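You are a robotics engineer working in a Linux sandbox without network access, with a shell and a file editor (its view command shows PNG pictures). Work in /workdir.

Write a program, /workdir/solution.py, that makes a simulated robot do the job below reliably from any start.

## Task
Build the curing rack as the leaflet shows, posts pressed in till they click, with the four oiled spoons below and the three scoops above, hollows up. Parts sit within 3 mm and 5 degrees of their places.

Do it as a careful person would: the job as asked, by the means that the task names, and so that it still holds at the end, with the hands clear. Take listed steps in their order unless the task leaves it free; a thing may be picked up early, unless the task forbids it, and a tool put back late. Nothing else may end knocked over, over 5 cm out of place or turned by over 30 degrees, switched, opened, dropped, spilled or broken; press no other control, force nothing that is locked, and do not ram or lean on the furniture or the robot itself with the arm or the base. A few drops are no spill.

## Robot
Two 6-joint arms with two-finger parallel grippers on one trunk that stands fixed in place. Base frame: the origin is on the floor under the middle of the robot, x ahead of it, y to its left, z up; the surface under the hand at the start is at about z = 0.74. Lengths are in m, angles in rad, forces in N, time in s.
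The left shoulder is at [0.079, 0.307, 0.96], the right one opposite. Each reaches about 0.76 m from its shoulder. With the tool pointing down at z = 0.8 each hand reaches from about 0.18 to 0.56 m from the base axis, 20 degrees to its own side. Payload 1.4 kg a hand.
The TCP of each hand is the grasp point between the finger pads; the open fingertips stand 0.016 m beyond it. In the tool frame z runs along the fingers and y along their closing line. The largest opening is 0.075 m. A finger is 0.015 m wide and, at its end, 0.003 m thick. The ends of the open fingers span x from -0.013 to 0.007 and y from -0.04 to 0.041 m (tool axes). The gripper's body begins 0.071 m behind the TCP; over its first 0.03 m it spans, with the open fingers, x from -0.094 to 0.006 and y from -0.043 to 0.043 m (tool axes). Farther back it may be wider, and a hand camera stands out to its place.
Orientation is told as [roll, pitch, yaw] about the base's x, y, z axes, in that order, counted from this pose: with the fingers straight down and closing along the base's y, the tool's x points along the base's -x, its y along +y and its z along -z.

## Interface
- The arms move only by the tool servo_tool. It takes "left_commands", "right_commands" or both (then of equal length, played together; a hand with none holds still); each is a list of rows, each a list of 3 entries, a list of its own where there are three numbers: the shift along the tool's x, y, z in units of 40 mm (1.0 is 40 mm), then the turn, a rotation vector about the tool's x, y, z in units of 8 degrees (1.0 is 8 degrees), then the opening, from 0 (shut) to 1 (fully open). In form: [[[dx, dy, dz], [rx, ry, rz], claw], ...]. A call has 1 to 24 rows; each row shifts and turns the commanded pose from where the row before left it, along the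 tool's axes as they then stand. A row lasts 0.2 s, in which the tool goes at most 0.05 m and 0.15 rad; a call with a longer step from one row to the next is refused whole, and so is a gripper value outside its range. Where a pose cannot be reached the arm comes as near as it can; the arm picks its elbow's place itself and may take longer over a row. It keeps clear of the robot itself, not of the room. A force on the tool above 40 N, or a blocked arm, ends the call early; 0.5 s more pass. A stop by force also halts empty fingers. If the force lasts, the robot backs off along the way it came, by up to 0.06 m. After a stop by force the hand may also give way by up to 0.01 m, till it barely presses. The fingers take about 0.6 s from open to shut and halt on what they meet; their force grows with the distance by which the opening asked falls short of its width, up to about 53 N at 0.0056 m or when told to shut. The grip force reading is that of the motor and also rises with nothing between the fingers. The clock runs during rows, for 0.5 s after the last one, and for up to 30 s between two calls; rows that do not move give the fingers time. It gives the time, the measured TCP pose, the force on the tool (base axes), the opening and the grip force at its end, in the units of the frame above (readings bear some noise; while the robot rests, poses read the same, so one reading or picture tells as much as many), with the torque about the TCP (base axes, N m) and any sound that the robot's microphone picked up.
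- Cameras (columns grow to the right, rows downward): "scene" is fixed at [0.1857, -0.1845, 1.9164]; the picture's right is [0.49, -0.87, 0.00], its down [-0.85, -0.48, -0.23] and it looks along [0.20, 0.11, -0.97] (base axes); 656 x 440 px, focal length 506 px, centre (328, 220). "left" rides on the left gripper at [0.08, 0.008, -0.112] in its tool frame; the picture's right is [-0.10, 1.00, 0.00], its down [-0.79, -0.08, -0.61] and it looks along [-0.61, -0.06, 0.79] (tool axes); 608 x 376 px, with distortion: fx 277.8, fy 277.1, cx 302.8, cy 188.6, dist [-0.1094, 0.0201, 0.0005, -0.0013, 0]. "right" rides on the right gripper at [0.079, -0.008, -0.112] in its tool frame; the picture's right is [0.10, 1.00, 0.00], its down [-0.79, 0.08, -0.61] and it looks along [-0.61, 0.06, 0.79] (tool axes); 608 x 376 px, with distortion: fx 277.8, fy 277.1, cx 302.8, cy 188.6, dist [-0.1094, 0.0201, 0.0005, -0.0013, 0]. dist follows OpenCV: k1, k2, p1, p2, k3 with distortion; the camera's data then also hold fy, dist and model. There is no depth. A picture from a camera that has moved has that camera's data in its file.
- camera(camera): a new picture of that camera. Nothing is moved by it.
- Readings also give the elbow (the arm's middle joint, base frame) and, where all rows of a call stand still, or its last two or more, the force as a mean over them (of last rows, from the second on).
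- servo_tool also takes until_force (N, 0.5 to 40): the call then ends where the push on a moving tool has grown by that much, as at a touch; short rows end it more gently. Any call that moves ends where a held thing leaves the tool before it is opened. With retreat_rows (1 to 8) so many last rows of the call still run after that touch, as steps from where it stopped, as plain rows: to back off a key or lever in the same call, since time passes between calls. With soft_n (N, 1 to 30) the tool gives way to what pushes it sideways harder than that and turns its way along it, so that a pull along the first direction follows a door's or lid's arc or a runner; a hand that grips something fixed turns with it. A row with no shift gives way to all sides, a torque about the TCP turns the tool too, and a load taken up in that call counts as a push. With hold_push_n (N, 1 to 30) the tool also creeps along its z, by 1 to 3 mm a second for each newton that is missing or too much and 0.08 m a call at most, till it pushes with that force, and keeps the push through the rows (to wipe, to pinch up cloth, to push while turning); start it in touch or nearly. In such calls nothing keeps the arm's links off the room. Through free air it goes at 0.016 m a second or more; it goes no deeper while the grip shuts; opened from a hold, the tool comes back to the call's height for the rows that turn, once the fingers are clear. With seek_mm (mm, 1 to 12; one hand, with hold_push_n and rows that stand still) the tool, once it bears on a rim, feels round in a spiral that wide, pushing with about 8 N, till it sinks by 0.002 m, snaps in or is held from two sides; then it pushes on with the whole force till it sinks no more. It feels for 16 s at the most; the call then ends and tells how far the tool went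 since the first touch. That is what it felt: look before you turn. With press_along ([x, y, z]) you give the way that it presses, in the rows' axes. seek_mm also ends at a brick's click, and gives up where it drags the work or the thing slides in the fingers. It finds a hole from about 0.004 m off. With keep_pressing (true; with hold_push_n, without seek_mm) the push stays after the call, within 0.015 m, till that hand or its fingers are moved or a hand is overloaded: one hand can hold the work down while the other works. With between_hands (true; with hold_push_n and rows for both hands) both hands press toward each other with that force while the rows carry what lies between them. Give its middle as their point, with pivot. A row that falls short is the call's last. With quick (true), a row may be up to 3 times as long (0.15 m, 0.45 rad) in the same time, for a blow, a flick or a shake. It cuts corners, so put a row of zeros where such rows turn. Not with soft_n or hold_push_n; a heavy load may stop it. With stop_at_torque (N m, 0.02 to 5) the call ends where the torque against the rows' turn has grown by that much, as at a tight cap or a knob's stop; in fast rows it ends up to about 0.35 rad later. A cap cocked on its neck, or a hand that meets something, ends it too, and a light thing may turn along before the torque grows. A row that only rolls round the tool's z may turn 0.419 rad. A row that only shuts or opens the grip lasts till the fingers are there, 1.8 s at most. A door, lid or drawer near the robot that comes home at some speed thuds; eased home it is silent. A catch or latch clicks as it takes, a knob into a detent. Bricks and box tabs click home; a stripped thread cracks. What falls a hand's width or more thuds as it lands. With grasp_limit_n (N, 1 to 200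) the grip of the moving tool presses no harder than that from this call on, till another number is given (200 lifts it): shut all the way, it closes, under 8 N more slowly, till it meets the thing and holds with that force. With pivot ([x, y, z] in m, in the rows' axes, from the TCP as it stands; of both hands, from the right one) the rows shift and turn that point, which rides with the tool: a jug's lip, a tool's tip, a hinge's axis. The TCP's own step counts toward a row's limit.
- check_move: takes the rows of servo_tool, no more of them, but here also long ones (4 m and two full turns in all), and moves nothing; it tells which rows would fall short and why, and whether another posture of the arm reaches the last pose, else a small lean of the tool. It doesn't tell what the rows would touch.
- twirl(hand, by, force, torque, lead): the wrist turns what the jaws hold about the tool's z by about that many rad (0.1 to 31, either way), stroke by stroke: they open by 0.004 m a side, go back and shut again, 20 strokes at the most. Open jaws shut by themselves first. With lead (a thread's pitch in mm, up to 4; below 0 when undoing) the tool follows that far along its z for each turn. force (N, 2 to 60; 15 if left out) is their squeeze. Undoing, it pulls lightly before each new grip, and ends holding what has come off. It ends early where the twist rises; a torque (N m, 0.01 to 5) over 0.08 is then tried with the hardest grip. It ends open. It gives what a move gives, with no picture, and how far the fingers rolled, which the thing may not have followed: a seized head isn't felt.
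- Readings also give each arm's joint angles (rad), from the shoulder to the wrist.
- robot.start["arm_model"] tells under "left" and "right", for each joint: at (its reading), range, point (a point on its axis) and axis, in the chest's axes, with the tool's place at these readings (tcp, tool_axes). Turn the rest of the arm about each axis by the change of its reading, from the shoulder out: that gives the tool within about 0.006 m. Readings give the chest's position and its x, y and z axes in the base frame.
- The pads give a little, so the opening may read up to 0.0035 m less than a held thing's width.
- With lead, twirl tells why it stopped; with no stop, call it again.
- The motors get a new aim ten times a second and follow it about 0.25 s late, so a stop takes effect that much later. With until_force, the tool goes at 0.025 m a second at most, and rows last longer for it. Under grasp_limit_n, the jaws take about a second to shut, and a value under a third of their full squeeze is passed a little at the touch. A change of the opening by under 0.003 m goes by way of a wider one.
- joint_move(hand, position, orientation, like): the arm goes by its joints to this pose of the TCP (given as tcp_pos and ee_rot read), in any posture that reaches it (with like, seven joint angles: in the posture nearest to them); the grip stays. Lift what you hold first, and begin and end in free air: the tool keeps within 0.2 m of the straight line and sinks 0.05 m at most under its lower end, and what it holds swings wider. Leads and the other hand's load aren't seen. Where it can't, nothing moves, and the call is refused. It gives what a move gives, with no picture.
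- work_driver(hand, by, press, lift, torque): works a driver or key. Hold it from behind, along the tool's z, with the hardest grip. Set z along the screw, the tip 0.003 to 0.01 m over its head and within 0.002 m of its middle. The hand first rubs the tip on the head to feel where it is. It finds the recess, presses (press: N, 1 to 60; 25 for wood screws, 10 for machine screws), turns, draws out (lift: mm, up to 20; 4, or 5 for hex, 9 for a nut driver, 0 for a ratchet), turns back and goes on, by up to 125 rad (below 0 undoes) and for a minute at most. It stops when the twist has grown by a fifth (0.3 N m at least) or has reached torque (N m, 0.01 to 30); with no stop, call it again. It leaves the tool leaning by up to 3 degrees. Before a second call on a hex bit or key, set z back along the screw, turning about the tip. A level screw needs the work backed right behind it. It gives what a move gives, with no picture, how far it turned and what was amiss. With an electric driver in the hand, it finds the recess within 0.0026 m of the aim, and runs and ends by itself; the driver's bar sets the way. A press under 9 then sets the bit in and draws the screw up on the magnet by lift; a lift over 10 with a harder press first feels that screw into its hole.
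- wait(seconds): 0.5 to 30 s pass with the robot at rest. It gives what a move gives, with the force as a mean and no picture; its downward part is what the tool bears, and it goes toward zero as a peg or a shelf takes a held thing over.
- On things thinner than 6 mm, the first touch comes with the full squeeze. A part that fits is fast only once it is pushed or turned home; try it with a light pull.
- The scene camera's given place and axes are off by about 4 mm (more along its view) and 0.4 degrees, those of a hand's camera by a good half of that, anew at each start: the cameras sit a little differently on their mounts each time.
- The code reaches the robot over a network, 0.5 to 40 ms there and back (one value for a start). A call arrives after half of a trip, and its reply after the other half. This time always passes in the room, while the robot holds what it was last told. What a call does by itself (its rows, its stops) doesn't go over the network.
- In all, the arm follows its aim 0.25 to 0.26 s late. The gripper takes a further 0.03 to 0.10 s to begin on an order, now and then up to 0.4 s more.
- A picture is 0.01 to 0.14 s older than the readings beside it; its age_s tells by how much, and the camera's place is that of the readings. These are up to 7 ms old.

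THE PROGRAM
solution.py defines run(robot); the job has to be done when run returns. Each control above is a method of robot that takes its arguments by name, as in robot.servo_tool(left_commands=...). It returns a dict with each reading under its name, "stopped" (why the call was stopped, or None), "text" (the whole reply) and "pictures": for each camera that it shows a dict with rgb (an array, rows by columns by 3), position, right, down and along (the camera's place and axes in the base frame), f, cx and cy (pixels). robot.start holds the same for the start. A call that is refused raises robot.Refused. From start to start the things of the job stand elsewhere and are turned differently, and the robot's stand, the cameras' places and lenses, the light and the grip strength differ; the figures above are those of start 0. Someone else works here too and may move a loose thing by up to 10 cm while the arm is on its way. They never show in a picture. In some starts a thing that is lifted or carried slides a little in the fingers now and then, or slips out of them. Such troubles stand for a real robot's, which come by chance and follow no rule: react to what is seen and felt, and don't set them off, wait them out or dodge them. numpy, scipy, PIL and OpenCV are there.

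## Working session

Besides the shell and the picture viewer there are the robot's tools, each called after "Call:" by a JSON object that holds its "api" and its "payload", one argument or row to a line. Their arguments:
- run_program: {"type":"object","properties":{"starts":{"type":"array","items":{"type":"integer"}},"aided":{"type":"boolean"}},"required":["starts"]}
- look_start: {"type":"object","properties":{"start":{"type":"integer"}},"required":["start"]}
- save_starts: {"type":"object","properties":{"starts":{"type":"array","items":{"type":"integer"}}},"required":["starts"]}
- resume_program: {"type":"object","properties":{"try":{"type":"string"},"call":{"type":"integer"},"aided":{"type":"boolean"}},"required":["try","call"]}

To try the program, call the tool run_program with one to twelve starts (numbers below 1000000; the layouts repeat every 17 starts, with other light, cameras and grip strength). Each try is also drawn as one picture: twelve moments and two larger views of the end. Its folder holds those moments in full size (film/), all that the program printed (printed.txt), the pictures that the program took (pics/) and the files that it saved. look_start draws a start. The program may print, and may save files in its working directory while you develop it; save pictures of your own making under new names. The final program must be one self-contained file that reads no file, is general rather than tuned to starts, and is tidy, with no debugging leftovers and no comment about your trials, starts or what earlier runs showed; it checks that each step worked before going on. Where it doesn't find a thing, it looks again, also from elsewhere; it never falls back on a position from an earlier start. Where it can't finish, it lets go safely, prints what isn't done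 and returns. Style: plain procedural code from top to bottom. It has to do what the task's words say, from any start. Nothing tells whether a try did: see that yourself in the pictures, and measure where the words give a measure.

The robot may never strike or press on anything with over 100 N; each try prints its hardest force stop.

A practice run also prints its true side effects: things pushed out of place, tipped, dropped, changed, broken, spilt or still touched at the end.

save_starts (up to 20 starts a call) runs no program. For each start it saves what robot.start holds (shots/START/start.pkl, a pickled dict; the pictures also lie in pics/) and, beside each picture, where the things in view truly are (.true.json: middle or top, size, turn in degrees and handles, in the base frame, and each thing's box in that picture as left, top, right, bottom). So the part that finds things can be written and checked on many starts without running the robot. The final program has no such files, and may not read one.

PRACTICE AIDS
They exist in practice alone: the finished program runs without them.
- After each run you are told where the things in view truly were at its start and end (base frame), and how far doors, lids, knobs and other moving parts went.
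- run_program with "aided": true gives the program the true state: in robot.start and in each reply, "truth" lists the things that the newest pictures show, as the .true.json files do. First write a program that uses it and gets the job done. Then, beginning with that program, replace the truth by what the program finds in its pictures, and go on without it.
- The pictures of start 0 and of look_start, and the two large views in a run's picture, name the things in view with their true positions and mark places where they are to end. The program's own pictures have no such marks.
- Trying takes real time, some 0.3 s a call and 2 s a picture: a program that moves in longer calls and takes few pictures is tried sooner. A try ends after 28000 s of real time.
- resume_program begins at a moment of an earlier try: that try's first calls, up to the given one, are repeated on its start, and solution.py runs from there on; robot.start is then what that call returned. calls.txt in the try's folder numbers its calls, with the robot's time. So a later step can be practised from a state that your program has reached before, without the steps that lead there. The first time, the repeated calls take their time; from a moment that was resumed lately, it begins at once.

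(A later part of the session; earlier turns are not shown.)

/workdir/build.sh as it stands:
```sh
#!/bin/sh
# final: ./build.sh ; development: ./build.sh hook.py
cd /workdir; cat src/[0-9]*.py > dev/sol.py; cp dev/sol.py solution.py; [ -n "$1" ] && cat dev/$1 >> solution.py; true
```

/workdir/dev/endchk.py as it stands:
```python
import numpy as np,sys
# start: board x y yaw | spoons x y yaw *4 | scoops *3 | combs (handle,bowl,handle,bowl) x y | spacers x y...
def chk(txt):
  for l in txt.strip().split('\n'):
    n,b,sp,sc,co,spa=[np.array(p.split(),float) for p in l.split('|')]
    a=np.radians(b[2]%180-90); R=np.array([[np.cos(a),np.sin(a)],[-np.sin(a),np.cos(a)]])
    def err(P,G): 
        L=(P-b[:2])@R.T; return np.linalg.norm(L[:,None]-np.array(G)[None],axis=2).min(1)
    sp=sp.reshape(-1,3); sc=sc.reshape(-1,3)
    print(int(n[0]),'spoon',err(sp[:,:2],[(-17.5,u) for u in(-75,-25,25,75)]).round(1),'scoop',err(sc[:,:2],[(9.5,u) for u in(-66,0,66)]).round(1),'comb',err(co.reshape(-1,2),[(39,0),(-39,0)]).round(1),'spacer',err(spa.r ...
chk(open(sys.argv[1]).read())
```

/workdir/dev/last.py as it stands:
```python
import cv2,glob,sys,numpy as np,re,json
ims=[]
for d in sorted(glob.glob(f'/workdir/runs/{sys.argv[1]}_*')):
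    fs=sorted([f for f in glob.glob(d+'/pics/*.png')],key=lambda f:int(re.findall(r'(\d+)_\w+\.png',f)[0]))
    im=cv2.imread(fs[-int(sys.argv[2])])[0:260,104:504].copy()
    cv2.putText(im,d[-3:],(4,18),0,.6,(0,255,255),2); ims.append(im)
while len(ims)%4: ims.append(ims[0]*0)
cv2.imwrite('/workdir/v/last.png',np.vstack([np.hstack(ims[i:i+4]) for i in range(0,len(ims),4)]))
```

Call:
{"api": "run_program", "payload": {
  "starts": [153,157,160,164],
  "aided": true
}}

```text
start 153: the program ran to its end; ended at 421 s after 285 calls; force stops 0; side effects: none; picture: runs/029_start153/film.png
truly, at the start (base frame, m): drip board middle [0.487, -0.06, 0.749], turned -93.0 degrees; spacer middle [0.269, -0.098, 0.753], turned 81.0 degrees; spacer middle [0.599, 0.026, 0.753], turned -175.0 degrees; spacer middle [0.264, -0.38, 0.753], turned -153.0 degrees; spacer middle [0.362, 0.068, 0.753], turned 31.0 degrees; spoon handle comb middle [0.426, -0.603, 0.751], turned 179.0 degrees; spoon bowl comb middle [0.323, -0.102, 0.751], turned 87.0 degrees; oiled spoon middle [0.372, 0.439, 0.746], turned -3.0 degrees; oiled spoon middle [0.381, 0.303, 0.76], turned 30.0 degrees; oiled spoon middle [0.387, 0.214, 0.76], turned 9.0 degrees; oiled spoon middle [0.369, 0.127, 0.759], turned -1.0 degrees; scoop handle comb middle [0.521, -0.305, 0.751], turned -13.0 degrees; scoop bowl comb middle [0.434, -0.406, 0.751], turned 0.0 degrees; oiled scoop middle [0.616, 0.366, 0.764], turned 22.0 degrees; oiled scoop middle [0.676, 0.237, 0.76], turned 177.0 degrees; oiled scoop middle [0.611, 0.161, 0.764], turned -5.0 degrees
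truly, at the end (base frame, m): drip board middle [0.487, -0.06, 0.749], turned -93.0 degrees; spacer middle [0.269, -0.098, 0.753], turned 81.0 degrees; spacer middle [0.599, 0.026, 0.753], turned -175.0 degrees; spacer middle [0.264, -0.38, 0.753], turned -153.0 degrees; spacer middle [0.362, 0.068, 0.753], turned 31.0 degrees; spoon handle comb middle [0.426, -0.603, 0.751], turned 179.0 degrees; spoon bowl comb middle [0.323, -0.102, 0.751], turned 87.0 degrees; oiled spoon middle [0.372, 0.439, 0.746], turned -3.0 degrees; oiled spoon middle [0.381, 0.303, 0.76], turned 30.0 degrees; oiled spoon middle [0.387, 0.214, 0.76], turned 9.0 degrees; oiled spoon middle [0.369, 0.127, 0.759], turned -1.0 degrees; scoop handle comb middle [0.521, -0.305, 0.751], turned -13.0 degrees; scoop bowl comb middle [0.434, -0.406, 0.751], turned 0.0 degrees; oiled scoop middle [0.616, 0.366, 0.764], turned 22.0 degrees; oiled scoop middle [0.676, 0.237, 0.76], turned 177.0 degrees; oiled scoop middle [0.611, 0.161, 0.764], turned -5.0 degrees
posts True
cpu 39 calls 285 looks 72

start 157: the program ran to its end; ended at 457 s after 315 calls; force stops 0; side effects: none; picture: runs/029_start157/film.png
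truly, at the start (base frame, m): drip board middle [0.493, -0.038, 0.749], turned 96.0 degrees; spacer middle [0.273, 0.044, 0.753], turned -132.0 degrees; spacer middle [0.349, -0.009, 0.753], turned -115.0 degrees; spacer middle [0.358, 0.064, 0.753], turned -115.0 degrees; spacer middle [0.334, -0.095, 0.753], turned 170.0 degrees; spoon handle comb middle [0.432, -0.354, 0.751], turned -3.0 degrees; spoon bowl comb middle [0.398, -0.219, 0.751], turned 1.0 degrees; oiled spoon middle [0.32, 0.372, 0.76], turned -179.0 degrees; oiled spoon middle [0.355, 0.311, 0.76], turned -3.0 degrees; oiled spoon middle [0.351, 0.242, 0.76], turned -3.0 degrees; oiled spoon middle [0.348, 0.173, 0.76], turned -3.0 degrees; scoop handle comb middle [0.454, -0.29, 0.751], turned -8.0 degrees; scoop bowl comb middle [0.45, -0.412, 0.751], turned 1.0 degrees; oiled scoop middle [0.611, 0.411, 0.75], turned -86.0 degrees; oiled scoop middle [0.438, 0.466, 0.75], turned 171.0 degrees; oiled scoop middle [0.529, 0.285, 0.764], turned 155.0 degrees
truly, at the end (base frame, m): drip board middle [0.493, -0.038, 0.749], turned 95.0 degrees; spacer middle [0.273, 0.044, 0.753], turned -132.0 degrees; spacer middle [0.349, -0.009, 0.753], turned -115.0 degrees; spacer middle [0.358, 0.064, 0.753], turned -115.0 degrees; spacer middle [0.334, -0.095, 0.753], turned 170.0 degrees; spoon handle comb middle [0.432, -0.354, 0.751], turned -3.0 degrees; spoon bowl comb middle [0.398, -0.219, 0.751], turned 1.0 degrees; oiled spoon middle [0.32, 0.372, 0.76], turned -179.0 degrees; oiled spoon middle [0.355, 0.311, 0.76], turned -3.0 degrees; oiled spoon middle [0.351, 0.242, 0.76], turned -3.0 degrees; oiled spoon middle [0.348, 0.173, 0.76], turned -3.0 degrees; scoop handle comb middle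 [0.454, -0.29, 0.751], turned -8.0 degrees; scoop bowl comb middle [0.45, -0.412, 0.751], turned 1.0 degrees; oiled scoop middle [0.611, 0.411, 0.75], turned -86.0 degrees; oiled scoop middle [0.438, 0.466, 0.75], turned 171.0 degrees; oiled scoop middle [0.529, 0.285, 0.764], turned 155.0 degrees
posts True
cpu 37 calls 315 looks 72

start 160: the program ran to its end; ended at 487 s after 337 calls; force stops 0; side effects: none; picture: runs/029_start160/film.png
truly, at the start (base frame, m): drip board middle [0.503, 0.202, 0.749], turned 92.0 degrees; spacer middle [0.249, 0.35, 0.753], turned 1.0 degrees; spacer middle [0.384, 0.153, 0.753], turned 126.0 degrees; spacer middle [0.308, 0.127, 0.753], turned 131.0 degrees; spacer middle [0.49, -0.153, 0.753], turned -145.0 degrees; spoon handle comb middle [0.38, -0.103, 0.751], turned 0.0 degrees; spoon bowl comb middle [0.381, 0.019, 0.751], turned -3.0 degrees; oiled spoon middle [0.424, 0.72, 0.746], turned -26.0 degrees; oiled spoon middle [0.336, 0.562, 0.76], turned -1.0 degrees; oiled spoon middle [0.296, 0.271, 0.746], turned 173.0 degrees; oiled spoon middle [0.309, 0.412, 0.76], turned 0.0 degrees; scoop handle comb middle [0.332, -0.059, 0.751], turned -1.0 degrees; scoop bowl comb middle [0.443, -0.322, 0.751], turned -160.0 degrees; oiled scoop middle [0.575, 0.624, 0.764], turned 70.0 degrees; oiled scoop middle [0.328, 0.478, 0.758], turned 174.0 degrees; oiled scoop middle [0.537, 0.392, 0.765], turned 8.0 degrees
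truly, at the end (base frame, m): drip board middle [0.503, 0.202, 0.749], turned 92.0 degrees; spacer middle [0.249, 0.35, 0.753], turned 1.0 degrees; spacer middle [0.384, 0.153, 0.753], turned 126.0 degrees; spacer middle [0.308, 0.127, 0.753], turned 131.0 degrees; spacer middle [0.49, -0.153, 0.753], turned -145.0 degrees; spoon handle comb middle [0.38, -0.103, 0.751], turned 0.0 degrees; spoon bowl comb middle [0.381, 0.019, 0.751], turned -3.0 degrees; oiled spoon middle [0.424, 0.72, 0.746], turned -26.0 degrees; oiled spoon middle [0.336, 0.562, 0.76], turned -1.0 degrees; oiled spoon middle [0.296, 0.271, 0.746], turned 173.0 degrees; oiled spoon middle [0.309, 0.412, 0.76], turned 0.0 degrees; scoop handle comb middle [0.332, -0.059, 0.751], turned -1.0 degrees; scoop bowl comb middle [0.443, -0.322, 0.751], turned -160.0 degrees; oiled scoop middle [0.575, 0.624, 0.764], turned 70.0 degrees; oiled scoop middle [0.328, 0.478, 0.758], turned 174.0 degrees; oiled scoop middle [0.537, 0.392, 0.765], turned 8.0 degrees
posts True
cpu 41 calls 337 looks 81

start 164: the program ran to its end; ended at 466 s after 330 calls; force stops 0; side effects: none; picture: runs/029_start164/film.png
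truly, at the start (base frame, m): drip board middle [0.48, 0.05, 0.749], turned -90.0 degrees; spacer middle [0.369, 0.042, 0.753], turned 4.0 degrees; spacer middle [0.298, 0.092, 0.753], turned -150.0 degrees; spacer middle [0.623, 0.014, 0.753], turned 62.0 degrees; spacer middle [0.344, -0.009, 0.753], turned 148.0 degrees; spoon handle comb middle [0.51, -0.266, 0.751], turned 9.0 degrees; spoon bowl comb middle [0.432, -0.139, 0.751], turned 0.0 degrees; oiled spoon middle [0.355, 0.499, 0.76], turned -7.0 degrees; oiled spoon middle [0.346, 0.431, 0.76], turned -7.0 degrees; oiled spoon middle [0.614, 0.441, 0.757], turned 3.0 degrees; oiled spoon middle [0.368, 0.281, 0.76], turned -23.0 degrees; scoop handle comb middle [0.508, -0.197, 0.751], turned -4.0 degrees; scoop bowl comb middle [0.246, -0.273, 0.751], turned 91.0 degrees; oiled scoop middle [0.52, 0.554, 0.75], turned -7.0 degrees; oiled scoop middle [0.554, 0.367, 0.764], turned -2.0 degrees; oiled scoop middle [0.562, 0.266, 0.758], turned -87.0 degrees
truly, at the end (base frame, m): drip board middle [0.48, 0.05, 0.749], turned -90.0 degrees; spacer middle [0.369, 0.042, 0.753], turned 4.0 degrees; spacer middle [0.298, 0.092, 0.753], turned -150.0 degrees; spacer middle [0.623, 0.014, 0.753], turned 62.0 degrees; spacer middle [0.344, -0.009, 0.753], turned 148.0 degrees; spoon handle comb middle [0.51, -0.266, 0.751], turned 9.0 degrees; spoon bowl comb middle [0.432, -0.139, 0.751], turned 0.0 degrees; oiled spoon middle [0.355, 0.499, 0.76], turned -7.0 degrees; oiled spoon middle [0.346, 0.431, 0.76], turned -7.0 degrees; oiled spoon middle [0.614, 0.441, 0.757], turned 3.0 degrees; oiled spoon middle [0.368, 0.281, 0.76], turned -23.0 degrees; scoop handle comb middle [0.508, -0.197, 0.751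], turned -4.0 degrees; scoop bowl comb middle [0.246, -0.273, 0.751], turned 91.0 degrees; oiled scoop middle [0.52, 0.554, 0.75], turned -7.0 degrees; oiled scoop middle [0.554, 0.367, 0.764], turned -2.0 degrees; oiled scoop middle [0.562, 0.266, 0.758], turned -87.0 degrees
posts True
cpu 40 calls 330 looks 80
```

```bash
cd /workdir; python3 dev/ov.py 029_start153 029_start157 029_start160 029_start164; ./build.sh; cd dev; timeout 500 python3 mock.py 006_start34 2>&1 | tail -5; cd ..; python3 -m pyflakes solution.py 2>&1 | head; grep -n "development\|_say\|pickle\|open(" solution.py
```

```text
== 029_start153 SURVEY missing [] | 36 pos:r30 [4.2 1.6] snap STRAIGHTEN | 98 pos:r20 [4.2 2.2] snap STRAIGHTEN | 170 pos:r8 snap [0.3 0.4]F | 209 pos:r10 !pick | 212 pos:r11 [3.1 0.4] snap STRAIGHTEN i (414s)
== 029_start157 SURVEY missing [] | 36 pos:r40 [4.1 1.1] snap STRAIGHTEN | 119 pos:r20 [4.3 1.7] snap STRAIGHTEN | 193 pos:r20 [3.5 1.1] snap STRAIGHTEN | 272 pos:r10 snap [1.3 1.6]F i (452s)
== 029_start160 SURVEY missing [] | 36 pos:l30 [4.1 1.7] snap STRAIGHTEN | 101 pos:l30 [3.8 1.1] snap STRAIGHTEN | 175 pos:l30 [2.9 0.4] snap STRAIGHTEN | 262 pos:r30 [3.3 1.2] snap STRAIGHTEN i (482s)
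== 029_start164 SURVEY missing [] | 36 pos:r50 [4.5 1.1] snap STRAIGHTEN | 116 pos:r40 [4 1.1] snap STRAIGHTEN | 181 pos:r20 [3.2 0.4] snap STRAIGHTEN | 249 pos:r10 [3.3 0.3] snap STRAIGHTEN i (460s)
                                                        ~^^^^^^^^^^
  File "/workdir/dev/mock.py", line 42, in _
    if not goal['parent'] or goal['entry']==25 or (goal['kind']=='post' and not goal['press']): out.append('>'+'L'*goal.get('leant',0))
                                                                                ~~~~^^^^^^^^^
KeyError: 'press'
python3.13: No module named pyflakes
```

```bash
cd /workdir/dev; sed -i "s/ or (goal\['kind'\]=='post' and not goal\['press'\])//" mock.py; nproc; for r in 006_start34 006_start40 007_start44 007_start48; do (timeout 400 python3 mock.py $r 2>&1 | tail -3 | cut -c1-400) & done; wait; cd ..; cp solution.py dev/solution_v8.py; rm -rf dev/src_v8; cp -r src dev/src_v8
```

```text
2
44 20s sim 694s [474.  63.] [] | pos:l13 pos:r8 pos:r1 pos:r0 spo:l3 spo:r13s5 spo:l2 spo:l0 spo:l0 spo:l1 spa:l0 spa:l0 spa:r2 spa:r0 sco:r3 sco:r1 sco:l2 sco:l1 sco:l1 OK
34 20s sim 696s [484. -71.] [] | pos:r6 pos:r1 pos:r0 pos:r0 spo:r2 spo:r0 spo:r4 spo:l2 spo:l1 spo:l2 spa:l8s7 spa:l0 spa:r0 spa:r0 sco:r1 sco:r0 sco:l22s3 > R sco:r2 sco:l2 sco:l6s17 OK
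48 23s sim 753s [412.  47.] [] | pos:r8 pos:r4 pos:r0 pos:r0 spo:l3 spo:r0 spo:l15 > spo:r1 spo:l0 spo:l0 spo:l13s22 spa:l1 spa:l0 spa:r1 spa:l1 sco:r1 sco:r0 sco:l22s12 > R sco:l2 sco:l3 sco:l3 OK
40 23s sim 775s [489.  30.] [] | pos:r13 pos:r7 pos:r1 pos:r0 spo:l3 spo:r2 spo:l14 > spo:r1 spo:l1 spo:l0 spo:l1 spa:l1 spa:l0 spa:r1 spa:r0 sco:r3 sco:r1 sco:l23s4 > R sco:l22s7 > R sco:l1 sco:l2 sco:l9 OK
```

Call:
{"api": "run_program", "payload": {
  "starts": [170,171,172,173,174,175,176,177,178,179,180,181]
}}

```text
start 170: the program ran to its end; ended at 1373 s after 974 calls; force stops 0; side effects: none; picture: runs/030_start170/film.png
truly, at the start (base frame, m): drip board middle [0.487, -0.06, 0.749], turned -93.0 degrees; spacer middle [0.269, -0.098, 0.753], turned 81.0 degrees; spacer middle [0.599, 0.026, 0.753], turned -175.0 degrees; spacer middle [0.264, -0.38, 0.753], turned -153.0 degrees; spacer middle [0.362, 0.068, 0.753], turned 31.0 degrees; spoon handle comb middle [0.426, -0.603, 0.751], turned 179.0 degrees; spoon bowl comb middle [0.323, -0.102, 0.751], turned 87.0 degrees; oiled spoon middle [0.372, 0.439, 0.746], turned -3.0 degrees; oiled spoon middle [0.381, 0.303, 0.76], turned 30.0 degrees; oiled spoon middle [0.387, 0.214, 0.76], turned 9.0 degrees; oiled spoon middle [0.369, 0.127, 0.759], turned -1.0 degrees; scoop handle comb middle [0.521, -0.305, 0.751], turned -13.0 degrees; scoop bowl comb middle [0.434, -0.406, 0.751], turned 0.0 degrees; oiled scoop middle [0.616, 0.366, 0.764], turned 22.0 degrees; oiled scoop middle [0.676, 0.237, 0.76], turned 177.0 degrees; oiled scoop middle [0.611, 0.161, 0.764], turned -5.0 degrees
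truly, at the end (base frame, m): drip board middle [0.487, -0.06, 0.749], turned -93.0 degrees; spacer middle [0.442, -0.181, 0.793], turned -20.0 degrees; spacer middle [0.519, -0.185, 0.793], turned 70.0 degrees; spoon handle comb middle [0.448, -0.058, 0.769], turned -93.0 degrees; spoon bowl comb middle [0.526, -0.062, 0.769], turned 87.0 degrees; oiled spoon middle [0.469, -0.084, 0.778], turned -4.0 degrees; oiled spoon middle [0.474, 0.016, 0.778], turned -3.0 degrees; oiled spoon middle [0.471, -0.034, 0.778], turned -3.0 degrees; oiled spoon middle [0.465, -0.134, 0.778], turned -3.0 degrees; scoop handle comb middle [0.447, -0.059, 0.817], turned 87.0 degrees; scoop bowl comb middle [0.525, -0.062, 0.817], turned 87.0 degrees; oiled scoop middle [0.5, 0.006, 0.83], turned -3.0 degrees; oiled scoop middle [0.493, -0.126, 0.83], turned -4.0 degrees; oiled scoop middle [0.495, -0.06, 0.83], turned -3.0 degrees; rack post middle [0.519, -0.184, 0.795], turned -123.0 degrees; rack post middle [0.531, 0.06, 0.795], turned -108.0 degrees
The rack is built.

start 171: the program ran to its end; ended at 1241 s after 849 calls; force stops 0; side effects: none; picture: runs/030_start171/film.png
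truly, at the start (base frame, m): drip board middle [0.446, 0.019, 0.749], turned 89.0 degrees; spacer middle [0.248, 0.139, 0.753], turned 26.0 degrees; spacer middle [0.301, 0.068, 0.753], turned -133.0 degrees; spacer middle [0.279, -0.064, 0.753], turned -4.0 degrees; spacer middle [0.306, 0.008, 0.753], turned 15.0 degrees; spoon handle comb middle [0.452, -0.328, 0.751], turned -8.0 degrees; spoon bowl comb middle [0.351, -0.183, 0.751], turned -4.0 degrees; oiled spoon middle [0.317, 0.484, 0.755], turned -162.0 degrees; oiled spoon middle [0.304, 0.372, 0.76], turned 2.0 degrees; oiled spoon middle [0.311, 0.302, 0.76], turned -3.0 degrees; oiled spoon middle [0.307, 0.233, 0.76], turned -3.0 degrees; scoop handle comb middle [0.356, -0.247, 0.751], turned 4.0 degrees; scoop bowl comb middle [0.39, -0.511, 0.751], turned -10.0 degrees; oiled scoop middle [0.559, 0.486, 0.75], turned -78.0 degrees; oiled scoop middle [0.593, 0.342, 0.75], turned -89.0 degrees; oiled scoop middle [0.487, 0.225, 0.764], turned -1.0 degrees
truly, at the end (base frame, m): drip board middle [0.447, 0.019, 0.749], turned 89.0 degrees; spacer middle [0.482, -0.104, 0.793], turned 43.0 degrees; spacer middle [0.405, -0.103, 0.793], turned 37.0 degrees; spoon handle comb middle [0.408, 0.02, 0.769], turned 89.0 degrees; spoon bowl comb middle [0.485, 0.018, 0.769], turned 89.0 degrees; oiled spoon middle [0.428, -0.056, 0.778], turned -1.0 degrees; oiled spoon middle [0.427, -0.006, 0.778], turned -1.0 degrees; oiled spoon middle [0.43, 0.045, 0.778], turned -1.0 degrees; oiled spoon middle [0.431, 0.095, 0.778], turned -1.0 degrees; scoop handle comb middle [0.408, 0.02, 0.817], turned 89.0 degrees; scoop bowl comb middle [0.486, 0.018, 0.817], turned 89.0 degrees; oiled scoop middle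 [0.457, 0.086, 0.83], turned -1.0 degrees; oiled scoop middle [0.455, -0.046, 0.83], turned -1.0 degrees; oiled scoop middle [0.455, 0.02, 0.83], turned 0.0 degrees; rack post middle [0.405, -0.102, 0.795], turned -121.0 degrees; rack post middle [0.483, -0.104, 0.795], turned -136.0 degrees
The rack is built.

start 172: the program ran to its end; ended at 1359 s after 954 calls; force stops 0; side effects: none; picture: runs/030_start172/film.png
truly, at the start (base frame, m): drip board middle [0.43, 0.1, 0.749], turned -90.0 degrees; spacer middle [0.308, 0.209, 0.753], turned -131.0 degrees; spacer middle [0.316, 0.022, 0.753], turned -100.0 degrees; spacer middle [0.54, 0.06, 0.753], turned 12.0 degrees; spacer middle [0.223, -0.006, 0.753], turned 54.0 degrees; spoon handle comb middle [0.377, -0.252, 0.751], turned -170.0 degrees; spoon bowl comb middle [0.38, -0.095, 0.751], turned 0.0 degrees; oiled spoon middle [0.289, 0.586, 0.746], turned -170.0 degrees; oiled spoon middle [0.322, 0.472, 0.76], turned 10.0 degrees; oiled spoon middle [0.29, 0.392, 0.76], turned 4.0 degrees; oiled spoon middle [0.241, 0.118, 0.746], turned 83.0 degrees; scoop handle comb middle [0.389, -0.168, 0.751], turned -9.0 degrees; scoop bowl comb middle [0.42, -0.406, 0.751], turned 179.0 degrees; oiled scoop middle [0.582, 0.633, 0.75], turned -69.0 degrees; oiled scoop middle [0.612, 0.419, 0.75], turned 166.0 degrees; oiled scoop middle [0.509, 0.361, 0.764], turned -7.0 degrees
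truly, at the end (base frame, m): drip board middle [0.43, 0.1, 0.749], turned -90.0 degrees; spacer middle [0.391, -0.021, 0.793], turned -176.0 degrees; spacer middle [0.469, 0.223, 0.793], turned -54.0 degrees; spacer middle [0.469, -0.022, 0.793], turned -64.0 degrees; spacer middle [0.391, 0.222, 0.793], turned 12.0 degrees; spoon handle comb middle [0.391, 0.1, 0.769], turned -90.0 degrees; spoon bowl comb middle [0.469, 0.1, 0.769], turned -90.0 degrees; oiled spoon middle [0.413, 0.025, 0.778], turned 0.0 degrees; oiled spoon middle [0.413, 0.075, 0.778], turned 1.0 degrees; oiled spoon middle [0.413, 0.176, 0.778], turned 0.0 degrees; oiled spoon middle [0.411, 0.126, 0.778], turned -1.0 degrees; scoop handle comb middle [0.39, 0.099, 0.817], turned 90.0 degrees; scoop bowl comb middle [0.468, 0.1, 0.817], turned -90.0 degrees; oiled scoop middle [0.441, 0.167, 0.83], turned 0.0 degrees; oiled scoop middle [0.44, 0.034, 0.83], turned 0.0 degrees; oiled scoop middle [0.439, 0.1, 0.83], turned 0.0 degrees
The rack is built.

start 173: the program ran to its end; ended at 1053 s after 745 calls; force stops 0; side effects: none; picture: runs/030_start173/film.png
truly, at the start (base frame, m): drip board middle [0.43, -0.017, 0.749], turned 83.0 degrees; spacer middle [0.239, 0.021, 0.753], turned -51.0 degrees; spacer middle [0.254, -0.062, 0.753], turned 50.0 degrees; spacer middle [0.276, -0.13, 0.753], turned -121.0 degrees; spacer middle [0.3, 0.109, 0.753], turned 4.0 degrees; spoon handle comb middle [0.34, -0.313, 0.751], turned -3.0 degrees; spoon bowl comb middle [0.38, -0.195, 0.751], turned 0.0 degrees; oiled spoon middle [0.338, 0.468, 0.751], turned 58.0 degrees; oiled spoon middle [0.318, 0.352, 0.76], turned 0.0 degrees; oiled spoon middle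 [0.318, 0.283, 0.76], turned 0.0 degrees; oiled spoon middle [0.319, 0.214, 0.76], turned 0.0 degrees; scoop handle comb middle [0.398, -0.251, 0.751], turned 0.0 degrees; scoop bowl comb middle [0.341, -0.361, 0.751], turned 2.0 degrees; oiled scoop middle [0.53, 0.516, 0.75], turned -12.0 degrees; oiled scoop middle [0.503, 0.355, 0.764], turned 4.0 degrees; oiled scoop middle [0.508, 0.264, 0.764], turned 4.0 degrees
truly, at the end (base frame, m): drip board middle [0.431, -0.016, 0.749], turned 83.0 degrees; spacer middle [0.406, 0.11, 0.793], turned -92.0 degrees; spacer middle [0.454, -0.143, 0.793], turned 76.0 degrees; spacer middle [0.377, -0.134, 0.793], turned -85.0 degrees; spacer middle [0.483, 0.101, 0.793], turned -32.0 degrees; spoon handle comb middle [0.392, -0.012, 0.769], turned 83.0 degrees; spoon bowl comb middle [0.469, -0.021, 0.769], turned 83.0 degrees; oiled spoon middle [0.404, -0.089, 0.778], turned -7.0 degrees; oiled spoon middle [0.416, 0.011, 0.778], turned -6.0 degrees; oiled spoon middle [0.421, 0.061, 0.778], turned -7.0 degrees; oiled spoon middle [0.41, -0.039, 0.778], turned -6.0 degrees; scoop handle comb middle [0.391, -0.012, 0.817], turned 83.0 degrees; scoop bowl comb middle [0.468, -0.022, 0.817], turned 83.0 degrees; oiled scoop middle [0.447, 0.049, 0.83], turned -6.0 degrees; oiled scoop middle [0.432, -0.082, 0.83], turned -6.0 degrees; oiled scoop middle [0.439, -0.017, 0.83], turned -7.0 degrees
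The rack is built.

start 174: the program ran to its end; ended at 1325 s after 928 calls; force stops 0; side effects: none; picture: runs/030_start174/film.png
truly, at the start (base frame, m): drip board middle [0.493, -0.038, 0.749], turned 96.0 degrees; spacer middle [0.273, 0.044, 0.753], turned -132.0 degrees; spacer middle [0.349, -0.009, 0.753], turned -115.0 degrees; spacer middle [0.358, 0.064, 0.753], turned -115.0 degrees; spacer middle [0.334, -0.095, 0.753], turned 170.0 degrees; spoon handle comb middle [0.432, -0.354, 0.751], turned -3.0 degrees; spoon bowl comb middle [0.398, -0.219, 0.751], turned 1.0 degrees; oiled spoon middle [0.32, 0.372, 0.76], turned -179.0 degrees; oiled spoon middle [0.355, 0.311, 0.76], turned -3.0 degrees; oiled spoon middle [0.351, 0.242, 0.76], turned -3.0 degrees; oiled spoon middle [0.348, 0.173, 0.76], turned -3.0 degrees; scoop handle comb middle [0.454, -0.29, 0.751], turned -8.0 degrees; scoop bowl comb middle [0.45, -0.412, 0.751], turned 1.0 degrees; oiled scoop middle [0.611, 0.411, 0.75], turned -86.0 degrees; oiled scoop middle [0.438, 0.466, 0.75], turned 171.0 degrees; oiled scoop middle [0.529, 0.285, 0.764], turned 155.0 degrees
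truly, at the end (base frame, m): drip board middle [0.493, -0.038, 0.749], turned 96.0 degrees; spacer middle [0.543, -0.155, 0.793], turned 109.0 degrees; spacer middle [0.519, 0.087, 0.793], turned -152.0 degrees; spacer middle [0.466, -0.164, 0.793], turned -128.0 degrees; spoon handle comb middle [0.454, -0.042, 0.769], turned 96.0 degrees; spoon bowl comb middle [0.532, -0.034, 0.769], turned 96.0 degrees; oiled spoon middle [0.482, -0.115, 0.778], turned 6.0 degrees; oiled spoon middle [0.478, -0.065, 0.778], turned 6.0 degrees; oiled spoon middle [0.473, -0.015, 0.778], turned 6.0 degrees; oiled spoon middle [0.469, 0.035, 0.778], turned 6.0 degrees; scoop handle comb middle [0.453, -0.042, 0.817], turned 96.0 degrees; scoop bowl comb middle [0.53, -0.035, 0.817], turned 96.0 degrees; oiled scoop middle [0.496, 0.028, 0.83], turned 6.0 degrees; oiled scoop middle [0.509, -0.102, 0.83], turned 5.0 degrees; oiled scoop middle [0.502, -0.036, 0.83], turned 5.0 degrees; rack post middle [0.466, -0.163, 0.795], turned -84.0 degrees
The rack is built.

start 175: the program ran to its end; ended at 1482 s after 1080 calls; force stops 0; side effects: none; picture: runs/030_start175/film.png
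truly, at the start (base frame, m): drip board middle [0.451, 0.133, 0.749], turned -88.0 degrees; spacer middle [0.323, 0.167, 0.753], turned 51.0 degrees; spacer middle [0.652, 0.196, 0.753], turned 127.0 degrees; spacer middle [0.574, 0.07, 0.753], turned 169.0 degrees; spacer middle [0.258, -0.033, 0.753], turned 174.0 degrees; spoon handle comb middle [0.434, -0.116, 0.751], turned -8.0 degrees; spoon bowl comb middle [0.43, -0.045, 0.751], turned 0.0 degrees; oiled spoon middle [0.317, 0.631, 0.746], turned 34.0 degrees; oiled spoon middle [0.347, 0.511, 0.76], turned 5.0 degrees; oiled spoon middle [0.379, 0.444, 0.76], turned 8.0 degrees; oiled spoon middle [0.353, 0.376, 0.759], turned 0.0 degrees; scoop handle comb middle [0.625, -0.091, 0.751], turned 87.0 degrees; scoop bowl comb middle [0.607, -0.356, 0.751], turned -169.0 degrees; oiled scoop middle [0.532, 0.598, 0.757], turned -103.0 degrees; oiled scoop middle [0.642, 0.481, 0.758], turned -166.0 degrees; oiled scoop middle [0.629, 0.381, 0.764], turned 154.0 degrees
truly, at the end (base frame, m): drip board middle [0.451, 0.133, 0.749], turned -88.0 degrees; spacer middle [0.417, 0.01, 0.793], turned -7.0 degrees; spacer middle [0.486, 0.256, 0.793], turned 71.0 degrees; spacer middle [0.494, 0.013, 0.793], turned 113.0 degrees; spacer middle [0.408, 0.254, 0.793], turned 144.0 degrees; spoon handle comb middle [0.412, 0.131, 0.769], turned 92.0 degrees; spoon bowl comb middle [0.49, 0.134, 0.769], turned -88.0 degrees; oiled spoon middle [0.436, 0.057, 0.778], turned 3.0 degrees; oiled spoon middle [0.43, 0.208, 0.778], turned 2.0 degrees; oiled spoon middle [0.434, 0.107, 0.778], turned 2.0 degrees; oiled spoon middle [0.433, 0.158, 0.778], turned 2.0 degrees; scoop handle comb middle [0.413, 0.133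, 0.817], turned 92.0 degrees; scoop bowl comb middle [0.49, 0.135, 0.817], turned -88.0 degrees; oiled scoop middle [0.461, 0.068, 0.83], turned 1.0 degrees; oiled scoop middle [0.459, 0.134, 0.83], turned 1.0 degrees; oiled scoop middle [0.457, 0.2, 0.83], turned 1.0 degrees
The rack is built.

start 176: the program ran to its end; ended at 1522 s after 1051 calls; force stops 0; side effects: none; picture: runs/030_start176/film.png
truly, at the start (base frame, m): drip board middle [0.492, 0.034, 0.749], turned -91.0 degrees; spacer middle [0.314, 0.229, 0.753], turned 162.0 degrees; spacer middle [0.387, 0.165, 0.753], turned 89.0 degrees; spacer middle [0.276, 0.013, 0.753], turned -103.0 degrees; spacer middle [0.284, -0.038, 0.753], turned -21.0 degrees; spoon handle comb middle [0.442, -0.263, 0.751], turned -4.0 degrees; spoon bowl comb middle [0.428, -0.148, 0.751], turned 1.0 degrees; oiled spoon middle [0.293, 0.473, 0.746], turned -90.0 degrees; oiled spoon middle [0.432, 0.425, 0.76], turned -2.0 degrees; oiled spoon middle [0.429, 0.356, 0.76], turned -2.0 degrees; oiled spoon middle [0.427, 0.287, 0.76], turned -2.0 degrees; scoop handle comb middle [0.414, -0.193, 0.751], turned -2.0 degrees; scoop bowl comb middle [0.493, -0.318, 0.751], turned -2.0 degrees; oiled scoop middle [0.691, 0.478, 0.75], turned -118.0 degrees; oiled scoop middle [0.598, 0.369, 0.764], turned -4.0 degrees; oiled scoop middle [0.587, 0.477, 0.758], turned -77.0 degrees
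truly, at the end (base frame, m): drip board middle [0.493, 0.034, 0.749], turned -91.0 degrees; spacer middle [0.534, 0.156, 0.793], turned -91.0 degrees; spacer middle [0.452, -0.087, 0.793], turned -72.0 degrees; spacer middle [0.53, -0.088, 0.793], turned -141.0 degrees; spoon handle comb middle [0.453, 0.035, 0.769], turned 89.0 degrees; spoon bowl comb middle [0.531, 0.033, 0.769], turned -91.0 degrees; oiled spoon middle [0.473, -0.04, 0.778], turned -1.0 degrees; oiled spoon middle [0.476, 0.06, 0.778], turned 0.0 degrees; oiled spoon middle [0.476, 0.01, 0.778], turned 0.0 degrees; oiled spoon middle [0.477, 0.11, 0.778], turned 0.0 degrees; scoop handle comb middle [0.454, 0.035, 0.817], turned 89.0 degrees; scoop bowl comb middle [0.532, 0.034, 0.817], turned 89.0 degrees; oiled scoop middle [0.501, -0.032, 0.83], turned -1.0 degrees; oiled scoop middle [0.502, 0.035, 0.83], turned -1.0 degrees; oiled scoop middle [0.503, 0.101, 0.83], turned -1.0 degrees; rack post middle [0.452, -0.087, 0.795], turned -151.0 degrees
The rack is built.

start 177: the program ran to its end; ended at 1228 s after 894 calls; force stops 1, the hardest at 44 N; side effects: none; picture: runs/030_start177/film.png
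truly, at the start (base frame, m): drip board middle [0.503, 0.202, 0.749], turned 92.0 degrees; spacer middle [0.249, 0.35, 0.753], turned 1.0 degrees; spacer middle [0.384, 0.153, 0.753], turned 126.0 degrees; spacer middle [0.308, 0.127, 0.753], turned 131.0 degrees; spacer middle [0.49, -0.153, 0.753], turned -145.0 degrees; spoon handle comb middle [0.38, -0.103, 0.751], turned 0.0 degrees; spoon bowl comb middle [0.381, 0.019, 0.751], turned -3.0 degrees; oiled spoon middle [0.424, 0.72, 0.746], turned -26.0 degrees; oiled spoon middle [0.336, 0.562, 0.76], turned -1.0 degrees; oiled spoon middle [0.296, 0.271, 0.746], turned 173.0 degrees; oiled spoon middle [0.309, 0.412, 0.76], turned 0.0 degrees; scoop handle comb middle [0.332, -0.059, 0.751], turned -1.0 degrees; scoop bowl comb middle [0.443, -0.322, 0.751], turned -160.0 degrees; oiled scoop middle [0.575, 0.624, 0.764], turned 70.0 degrees; oiled scoop middle [0.328, 0.478, 0.758], turned 174.0 degrees; oiled scoop middle [0.537, 0.392, 0.765], turned 8.0 degrees
truly, at the end (base frame, m): drip board middle [0.503, 0.202, 0.749], turned 92.0 degrees; spacer middle [0.46, 0.322, 0.793], turned 36.0 degrees; spacer middle [0.536, 0.325, 0.793], turned -123.0 degrees; spacer middle [0.546, 0.082, 0.793], turned 171.0 degrees; spoon handle comb middle [0.464, 0.201, 0.769], turned -88.0 degrees; spoon bowl comb middle [0.541, 0.204, 0.769], turned 92.0 degrees; oiled spoon middle [0.483, 0.277, 0.778], turned 3.0 degrees; oiled spoon middle [0.486, 0.177, 0.778], turned 3.0 degrees; oiled spoon middle [0.487, 0.127, 0.778], turned 2.0 degrees; oiled spoon middle [0.485, 0.227, 0.778], turned 2.0 degrees; scoop handle comb middle [0.462, 0.202, 0.817], turned -88.0 degrees; scoop bowl comb middle [0.54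, 0.204, 0.817], turned -88.0 degrees; oiled scoop middle [0.509, 0.269, 0.83], turned 1.0 degrees; oiled scoop middle [0.515, 0.137, 0.83], turned 2.0 degrees; oiled scoop middle [0.511, 0.203, 0.83], turned 2.0 degrees; rack post middle [0.536, 0.325, 0.796], turned -178.0 degrees
The rack is built.

start 178: the program ran to its end; ended at 1433 s after 989 calls; force stops 0; side effects: none; picture: runs/030_start178/film.png
truly, at the start (base frame, m): drip board middle [0.473, 0.036, 0.749], turned -87.0 degrees; spacer middle [0.331, 0.073, 0.753], turned 139.0 degrees; spacer middle [0.587, 0.063, 0.753], turned -110.0 degrees; spacer middle [0.34, -0.049, 0.753], turned -13.0 degrees; spacer middle [0.267, 0.108, 0.753], turned -179.0 degrees; spoon handle comb middle [0.457, -0.25, 0.751], turned -4.0 degrees; spoon bowl comb middle [0.434, -0.144, 0.751], turned 0.0 degrees; oiled spoon middle [0.341, 0.548, 0.746], turned -175.0 degrees; oiled spoon middle [0.354, 0.397, 0.76], turned 2.0 degrees; oiled spoon middle [0.357, 0.328, 0.76], turned 2.0 degrees; oiled spoon middle [0.36, 0.259, 0.76], turned 2.0 degrees; scoop handle comb middle [0.495, -0.191, 0.751], turned 1.0 degrees; scoop bowl comb middle [0.427, -0.303, 0.751], turned 2.0 degrees; oiled scoop middle [0.571, 0.584, 0.75], turned -70.0 degrees; oiled scoop middle [0.591, 0.43, 0.755], turned -94.0 degrees; oiled scoop middle [0.538, 0.302, 0.764], turned -2.0 degrees
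truly, at the end (base frame, m): drip board middle [0.473, 0.036, 0.749], turned -87.0 degrees; spacer middle [0.506, 0.161, 0.793], turned 83.0 degrees; spacer middle [0.44, -0.087, 0.793], turned 179.0 degrees; spacer middle [0.519, -0.083, 0.793], turned 138.0 degrees; spacer middle [0.429, 0.156, 0.793], turned 143.0 degrees; spoon handle comb middle [0.434, 0.035, 0.769], turned 93.0 degrees; spoon bowl comb middle [0.512, 0.039, 0.769], turned -87.0 degrees; oiled spoon middle [0.459, -0.039, 0.778], turned 3.0 degrees; oiled spoon middle [0.455, 0.061, 0.778], turned 4.0 degrees; oiled spoon middle [0.457, 0.012, 0.778], turned 4.0 degrees; oiled spoon middle [0.452, 0.112, 0.778], turned 4.0 degrees; scoop handle comb middle [0.434, 0.035, 0.817], turned 93.0 degrees; scoop bowl comb middle [0.513, 0.039, 0.817], turned 93.0 degrees; oiled scoop middle [0.486, -0.029, 0.83], turned 2.0 degrees; oiled scoop middle [0.482, 0.038, 0.83], turned 3.0 degrees; oiled scoop middle [0.478, 0.104, 0.83], turned 4.0 degrees
The rack is built.

start 179: the program ran to its end; ended at 1242 s after 883 calls; force stops 0; side effects: none; picture: runs/030_start179/film.png
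truly, at the start (base frame, m): drip board middle [0.375, 0.005, 0.749], turned -89.0 degrees; spacer middle [0.501, 0.103, 0.753], turned 133.0 degrees; spacer middle [0.255, 0.076, 0.753], turned 147.0 degrees; spacer middle [0.25, -0.116, 0.753], turned 114.0 degrees; spacer middle [0.572, -0.025, 0.753], turned 179.0 degrees; spoon handle comb middle [0.386, -0.256, 0.751], turned -6.0 degrees; spoon bowl comb middle [0.36, -0.167, 0.751], turned -1.0 degrees; oiled spoon middle [0.32, 0.471, 0.75], turned 71.0 degrees; oiled spoon middle [0.317, 0.342, 0.76], turned -3.0 degrees; oiled spoon middle [0.313, 0.273, 0.76], turned -3.0 degrees; oiled spoon middle [0.31, 0.204, 0.76], turned -3.0 degrees; scoop handle comb middle [0.207, -0.368, 0.751], turned 92.0 degrees; scoop bowl comb middle [0.527, -0.531, 0.751], turned -178.0 degrees; oiled scoop middle [0.588, 0.456, 0.758], turned -10.0 degrees; oiled scoop middle [0.587, 0.376, 0.758], turned -1.0 degrees; oiled scoop middle [0.564, 0.259, 0.765], turned 13.0 degrees
truly, at the end (base frame, m): drip board middle [0.377, 0.006, 0.749], turned -90.0 degrees; spacer middle [0.416, -0.117, 0.793], turned 73.0 degrees; spacer middle [0.338, -0.117, 0.793], turned 141.0 degrees; spacer middle [0.337, 0.127, 0.793], turned -126.0 degrees; spoon handle comb middle [0.337, 0.005, 0.769], turned 90.0 degrees; spoon bowl comb middle [0.416, 0.005, 0.769], turned 90.0 degrees; oiled spoon middle [0.359, 0.081, 0.778], turned 2.0 degrees; oiled spoon middle [0.36, 0.031, 0.778], turned 0.0 degrees; oiled spoon middle [0.36, -0.07, 0.778], turned 0.0 degrees; oiled spoon middle [0.359, -0.018, 0.778], turned 1.0 degrees; scoop handle comb middle [0.337, 0.006, 0.817], turned 90.0 degrees; scoop bowl comb middle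 [0.416, 0.006, 0.817], turned -90.0 degrees; oiled scoop middle [0.386, 0.007, 0.83], turned 0.0 degrees; oiled scoop middle [0.388, -0.06, 0.83], turned -1.0 degrees; oiled scoop middle [0.387, 0.072, 0.83], turned 0.0 degrees; rack post middle [0.337, 0.128, 0.795], turned -164.0 degrees
The rack is built.

start 180: the program ran to its end; ended at 1141 s after 812 calls; force stops 0; side effects: none; picture: runs/030_start180/film.png
truly, at the start (base frame, m): drip board middle [0.476, 0.069, 0.749], turned -88.0 degrees; spacer middle [0.304, 0.109, 0.753], turned 51.0 degrees; spacer middle [0.354, -0.104, 0.753], turned -168.0 degrees; spacer middle [0.28, -0.002, 0.753], turned 23.0 degrees; spacer middle [0.363, 0.097, 0.753], turned -71.0 degrees; spoon handle comb middle [0.609, -0.062, 0.751], turned -90.0 degrees; spoon bowl comb middle [0.433, -0.15, 0.751], turned 2.0 degrees; oiled spoon middle [0.364, 0.468, 0.76], turned -1.0 degrees; oiled spoon middle [0.362, 0.399, 0.76], turned -1.0 degrees; oiled spoon middle [0.361, 0.33, 0.76], turned -1.0 degrees; oiled spoon middle [0.36, 0.261, 0.76], turned -1.0 degrees; scoop handle comb middle [0.388, -0.227, 0.751], turned 6.0 degrees; scoop bowl comb middle [0.436, -0.296, 0.751], turned -3.0 degrees; oiled scoop middle [0.624, 0.37, 0.764], turned -31.0 degrees; oiled scoop middle [0.468, 0.542, 0.75], turned 2.0 degrees; oiled scoop middle [0.6, 0.286, 0.764], turned -9.0 degrees
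truly, at the end (base frame, m): drip board middle [0.477, 0.069, 0.749], turned -88.0 degrees; spacer middle [0.434, 0.189, 0.793], turned -5.0 degrees; spacer middle [0.441, -0.056, 0.793], turned -147.0 degrees; spacer middle [0.512, 0.192, 0.793], turned -6.0 degrees; spacer middle [0.519, -0.053, 0.793], turned 33.0 degrees; spoon handle comb middle [0.438, 0.067, 0.769], turned -88.0 degrees; spoon bowl comb middle [0.516, 0.07, 0.769], turned -88.0 degrees; oiled spoon middle [0.457, 0.144, 0.778], turned 2.0 degrees; oiled spoon middle [0.46, 0.044, 0.778], turned 2.0 degrees; oiled spoon middle [0.461, -0.007, 0.778], turned 2.0 degrees; oiled spoon middle [0.458, 0.093, 0.778], turned 2.0 degrees; scoop handle comb middle [0.437, 0.067, 0.817], turned 92.0 degrees; scoop bowl comb middle [0.516, 0.071, 0.817], turned 92.0 degrees; oiled scoop middle [0.483, 0.135, 0.83], turned 2.0 degrees; oiled scoop middle [0.488, 0.004, 0.83], turned 1.0 degrees; oiled scoop middle [0.486, 0.07, 0.83], turned 2.0 degrees
The rack is built.

start 181: the program ran to its end; ended at 1377 s after 993 calls; force stops 0; side effects: none; picture: runs/030_start181/film.png
truly, at the start (base frame, m): drip board middle [0.48, 0.05, 0.749], turned -90.0 degrees; spacer middle [0.369, 0.042, 0.753], turned 4.0 degrees; spacer middle [0.298, 0.092, 0.753], turned -150.0 degrees; spacer middle [0.623, 0.014, 0.753], turned 62.0 degrees; spacer middle [0.344, -0.009, 0.753], turned 148.0 degrees; spoon handle comb middle [0.51, -0.266, 0.751], turned 9.0 degrees; spoon bowl comb middle [0.432, -0.139, 0.751], turned 0.0 degrees; oiled spoon middle [0.355, 0.499, 0.76], turned -7.0 degrees; oiled spoon middle [0.346, 0.431, 0.76], turned -7.0 degrees; oiled spoon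 middle [0.614, 0.441, 0.757], turned 3.0 degrees; oiled spoon middle [0.368, 0.281, 0.76], turned -23.0 degrees; scoop handle comb middle [0.508, -0.197, 0.751], turned -4.0 degrees; scoop bowl comb middle [0.246, -0.273, 0.751], turned 91.0 degrees; oiled scoop middle [0.52, 0.554, 0.75], turned -7.0 degrees; oiled scoop middle [0.554, 0.367, 0.764], turned -2.0 degrees; oiled scoop middle [0.562, 0.266, 0.758], turned -87.0 degrees
truly, at the end (base frame, m): drip board middle [0.48, 0.05, 0.749], turned -90.0 degrees; spacer middle [0.519, 0.173, 0.793], turned -41.0 degrees; spacer middle [0.517, -0.072, 0.793], turned 50.0 degrees; spacer middle [0.441, -0.072, 0.793], turned 118.0 degrees; spoon handle comb middle [0.441, 0.05, 0.769], turned 90.0 degrees; spoon bowl comb middle [0.518, 0.05, 0.769], turned -90.0 degrees; oiled spoon middle [0.463, 0.127, 0.778], turned 0.0 degrees; oiled spoon middle [0.462, 0.026, 0.778], turned 1.0 degrees; oiled spoon middle [0.462, 0.075, 0.778], turned 0.0 degrees; oiled spoon middle [0.462, -0.024, 0.778], turned 0.0 degrees; scoop handle comb middle [0.439, 0.05, 0.817], turned 91.0 degrees; scoop bowl comb middle [0.518, 0.051, 0.817], turned 90.0 degrees; oiled scoop middle [0.49, 0.117, 0.83], turned 0.0 degrees; oiled scoop middle [0.489, 0.051, 0.83], turned 0.0 degrees; oiled scoop middle [0.488, -0.016, 0.83], turned 0.0 degrees; rack post middle [0.441, -0.072, 0.795], turned -104.0 degrees
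The rack is built.
```

```bash
cd /workdir; cmp solution.py dev/solution_v8.py && echo same; cat > dev/e030.txt <<'EOF'
170|487 -60 -93|469 -84 -4 474 16 -3 471 -34 -3 465 -134 -3|500 6 -3 493 -126 -4 495 -60 -3|448 -58 526 -62 447 -59 525 -62|442 -181 519 -185
171|447 19 89|428 -56 -1 427 -6 -1 430 45 -1 431 95 -1|457 86 -1 455 -46 -1 455 20 0|408 20 485 18 408 20 486 18|482 -104 405 -103
172|430 100 -90|413 25 0 413 75 1 413 176 0 411 126 -1|441 167 0 440 34 0 439 100 0|391 100 469 100 390 99 468 100|391 -21 469 223 469 -22 391 222
173|431 -16 83|404 -89 -7 416 11 -6 421 61 -7 410 -39 -6|447 49 -6 432 -82 -6 439 -17 -7|392 -12 469 -21 391 -12 468 -22|406 110 454 -143 377 -134 483 101
174|493 -38 96|482 -115 6 478 -65 6 473 -15 6 469 35 6|496 28 6 509 -102 5 502 -36 5|454 -42 532 -34 453 -42 530 -35|543 -155 519 87 466 -164
175|451 133 -88|436 57 3 430 208 2 434 107 2 433 158 2|461 68 1 459 134 1 457 200 1|412 131 490 134 413 133 490 135|417 10 486 256 494 13 408 254
176|493 34 -91|473 -40 -1 476 60 0 476 10 0 477 110 0|501 -32 -1 502 35 -1 503 101 -1|453 35 531 33 454 35 532 34|534 156 452 -87 530 -88
177|503 202 92|483 277 3 486 177 3 487 127 2 485 227 2|509 269 1 515 137 2 511 203 2|464 201 541 204 462 202 540 204|460 322 536 325 546 82
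178|473 36 -87|459 -39 3 455 61 4 457 12 4 452 112 4|486 -29 2 482 38 3 478 104 4|434 35 512 39 434 35 513 39|506 161 440 -87 519 -83 429 156
179|377 6 -90|359 81 2 360 31 0 360 -70 0 359 -18 1|386 7 0 388 -60 -1 387 72 0|337 5 416 5 337 6 416 6|416 -117 338 -117 337 127
180|477 69 -88|457 144 2 460 44 2 461 -7 2 458 93 2|483 135 2 488 4 1 486 70 2|438 67 516 70 437 67 516 71|434 189 441 -56 512 192 519 -53
181|480 50 -90|463 127 0 462 26 1 462 75 0 462 -24 0|490 117 0 489 51 0 488 -16 0|441 50 518 50 439 50 518 51|519 173 517 -72 441 -72
EOF
python3 dev/endchk.py dev/e030.txt; python3 dev/last.py 030 1; for d in runs/030_*; do echo $d snaps $(grep -ci "snap\|click" $d/calls.txt) thuds $(grep -ci thud $d/calls.txt); done; head -5 runs/030_start177/calls.txt; grep -n -i "stop" runs/030_start177/calls.txt | head
```

```text
same
170 spoon [0.8 0.6 0.2 0.6] scoop [0.6 0.4 1.6] comb [0.1 0.1 1.5 0.9] spacer [1.3 1.3] yaw 1.0
171 spoon [0.4 2.1 0.7 0.7] scoop [1.3 1.2 1.9] comb [0.3 1.  0.3 0.3] spacer [1.9 1.1] yaw 1.0
172 spoon [0.5 0.5 1.1 1.8] scoop [1.8 0.5 0.5] comb [0.  0.  1.4 1. ] spacer [1. 1. 0. 0.] yaw 1.0
173 spoon [0.8 0.7 1.8 0.7] scoop [1.6 0.8 1.4] comb [0.8 0.8 1.5 2.1] spacer [1.2 1.4 1.7 1.7] yaw 1.0
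174 spoon [1.5 0.4 0.  1.3] scoop [0.8 0.7 1.1] comb [0.2 0.2 1.2 2.1] spacer [1.6 0.4 1.1] yaw 1.0
175 spoon [0.5 1.1 0.6 0.7] scoop [1.9 1.6 1.4] comb [0.6 0.4 1.7 0.6] spacer [0.8 0.4 0.6 0.5] yaw 1.0
176 spoon [1.4 0.7 1.2 0.7] scoop [0.4 1.3 1.3] comb [1.1 1.  0.3 0.7] spacer [0.7 0.3 0.7] yaw 1.0
177 spoon [0.7 0.7 1.3 0.7] scoop [1.4 0.7 1.6] comb [0.4 1.2 2.4 2.1] spacer [0.6 1.7 0.6] yaw 1.0
178 spoon [0.9 1.2 1.9 2.1] scoop [0.4 1.6 1.9] comb [1.  1.  1.  1.4] spacer [1.2 1.  1.  1.3] yaw 1.0
179 spoon [0.5 0.5 1.1 1.1] scoop [1.1 1.5 0.5] comb [1.4 1.  1.  0. ] spacer [1.  1.  1.4] yaw 2.0
180 spoon [0.7 0.7 1.2 0.7] scoop [1.2 1.  0.8] comb [0.6 0.4 1.2 0.6] spacer [0.6 2.1 0.4 1.9] yaw 1.0
181 spoon [2.1 1.1 0.5 1.1] scoop [1.1 1.1 1.5] comb [0.  1.  2.  1.4] spacer [1. 2. 0.] yaw 1.0
runs/030_start170 snaps 0 thuds 0
runs/030_start171 snaps 0 thuds 0
runs/030_start172 snaps 0 thuds 0
runs/030_start173 snaps 0 thuds 0
runs/030_start174 snaps 0 thuds 0
runs/030_start175 snaps 0 thuds 0
runs/030_start176 snaps 0 thuds 0
runs/030_start177 snaps 0 thuds 0
runs/030_start178 snaps 0 thuds 0
runs/030_start179 snaps 0 thuds 0
runs/030_start180 snaps 0 thuds 0
runs/030_start181 snaps 0 thuds 0
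1 2.5 s servo_tool
2 5.4 s servo_tool
3 8.9 s servo_tool
4 8.9 s camera
5 12.6 s servo_tool
```

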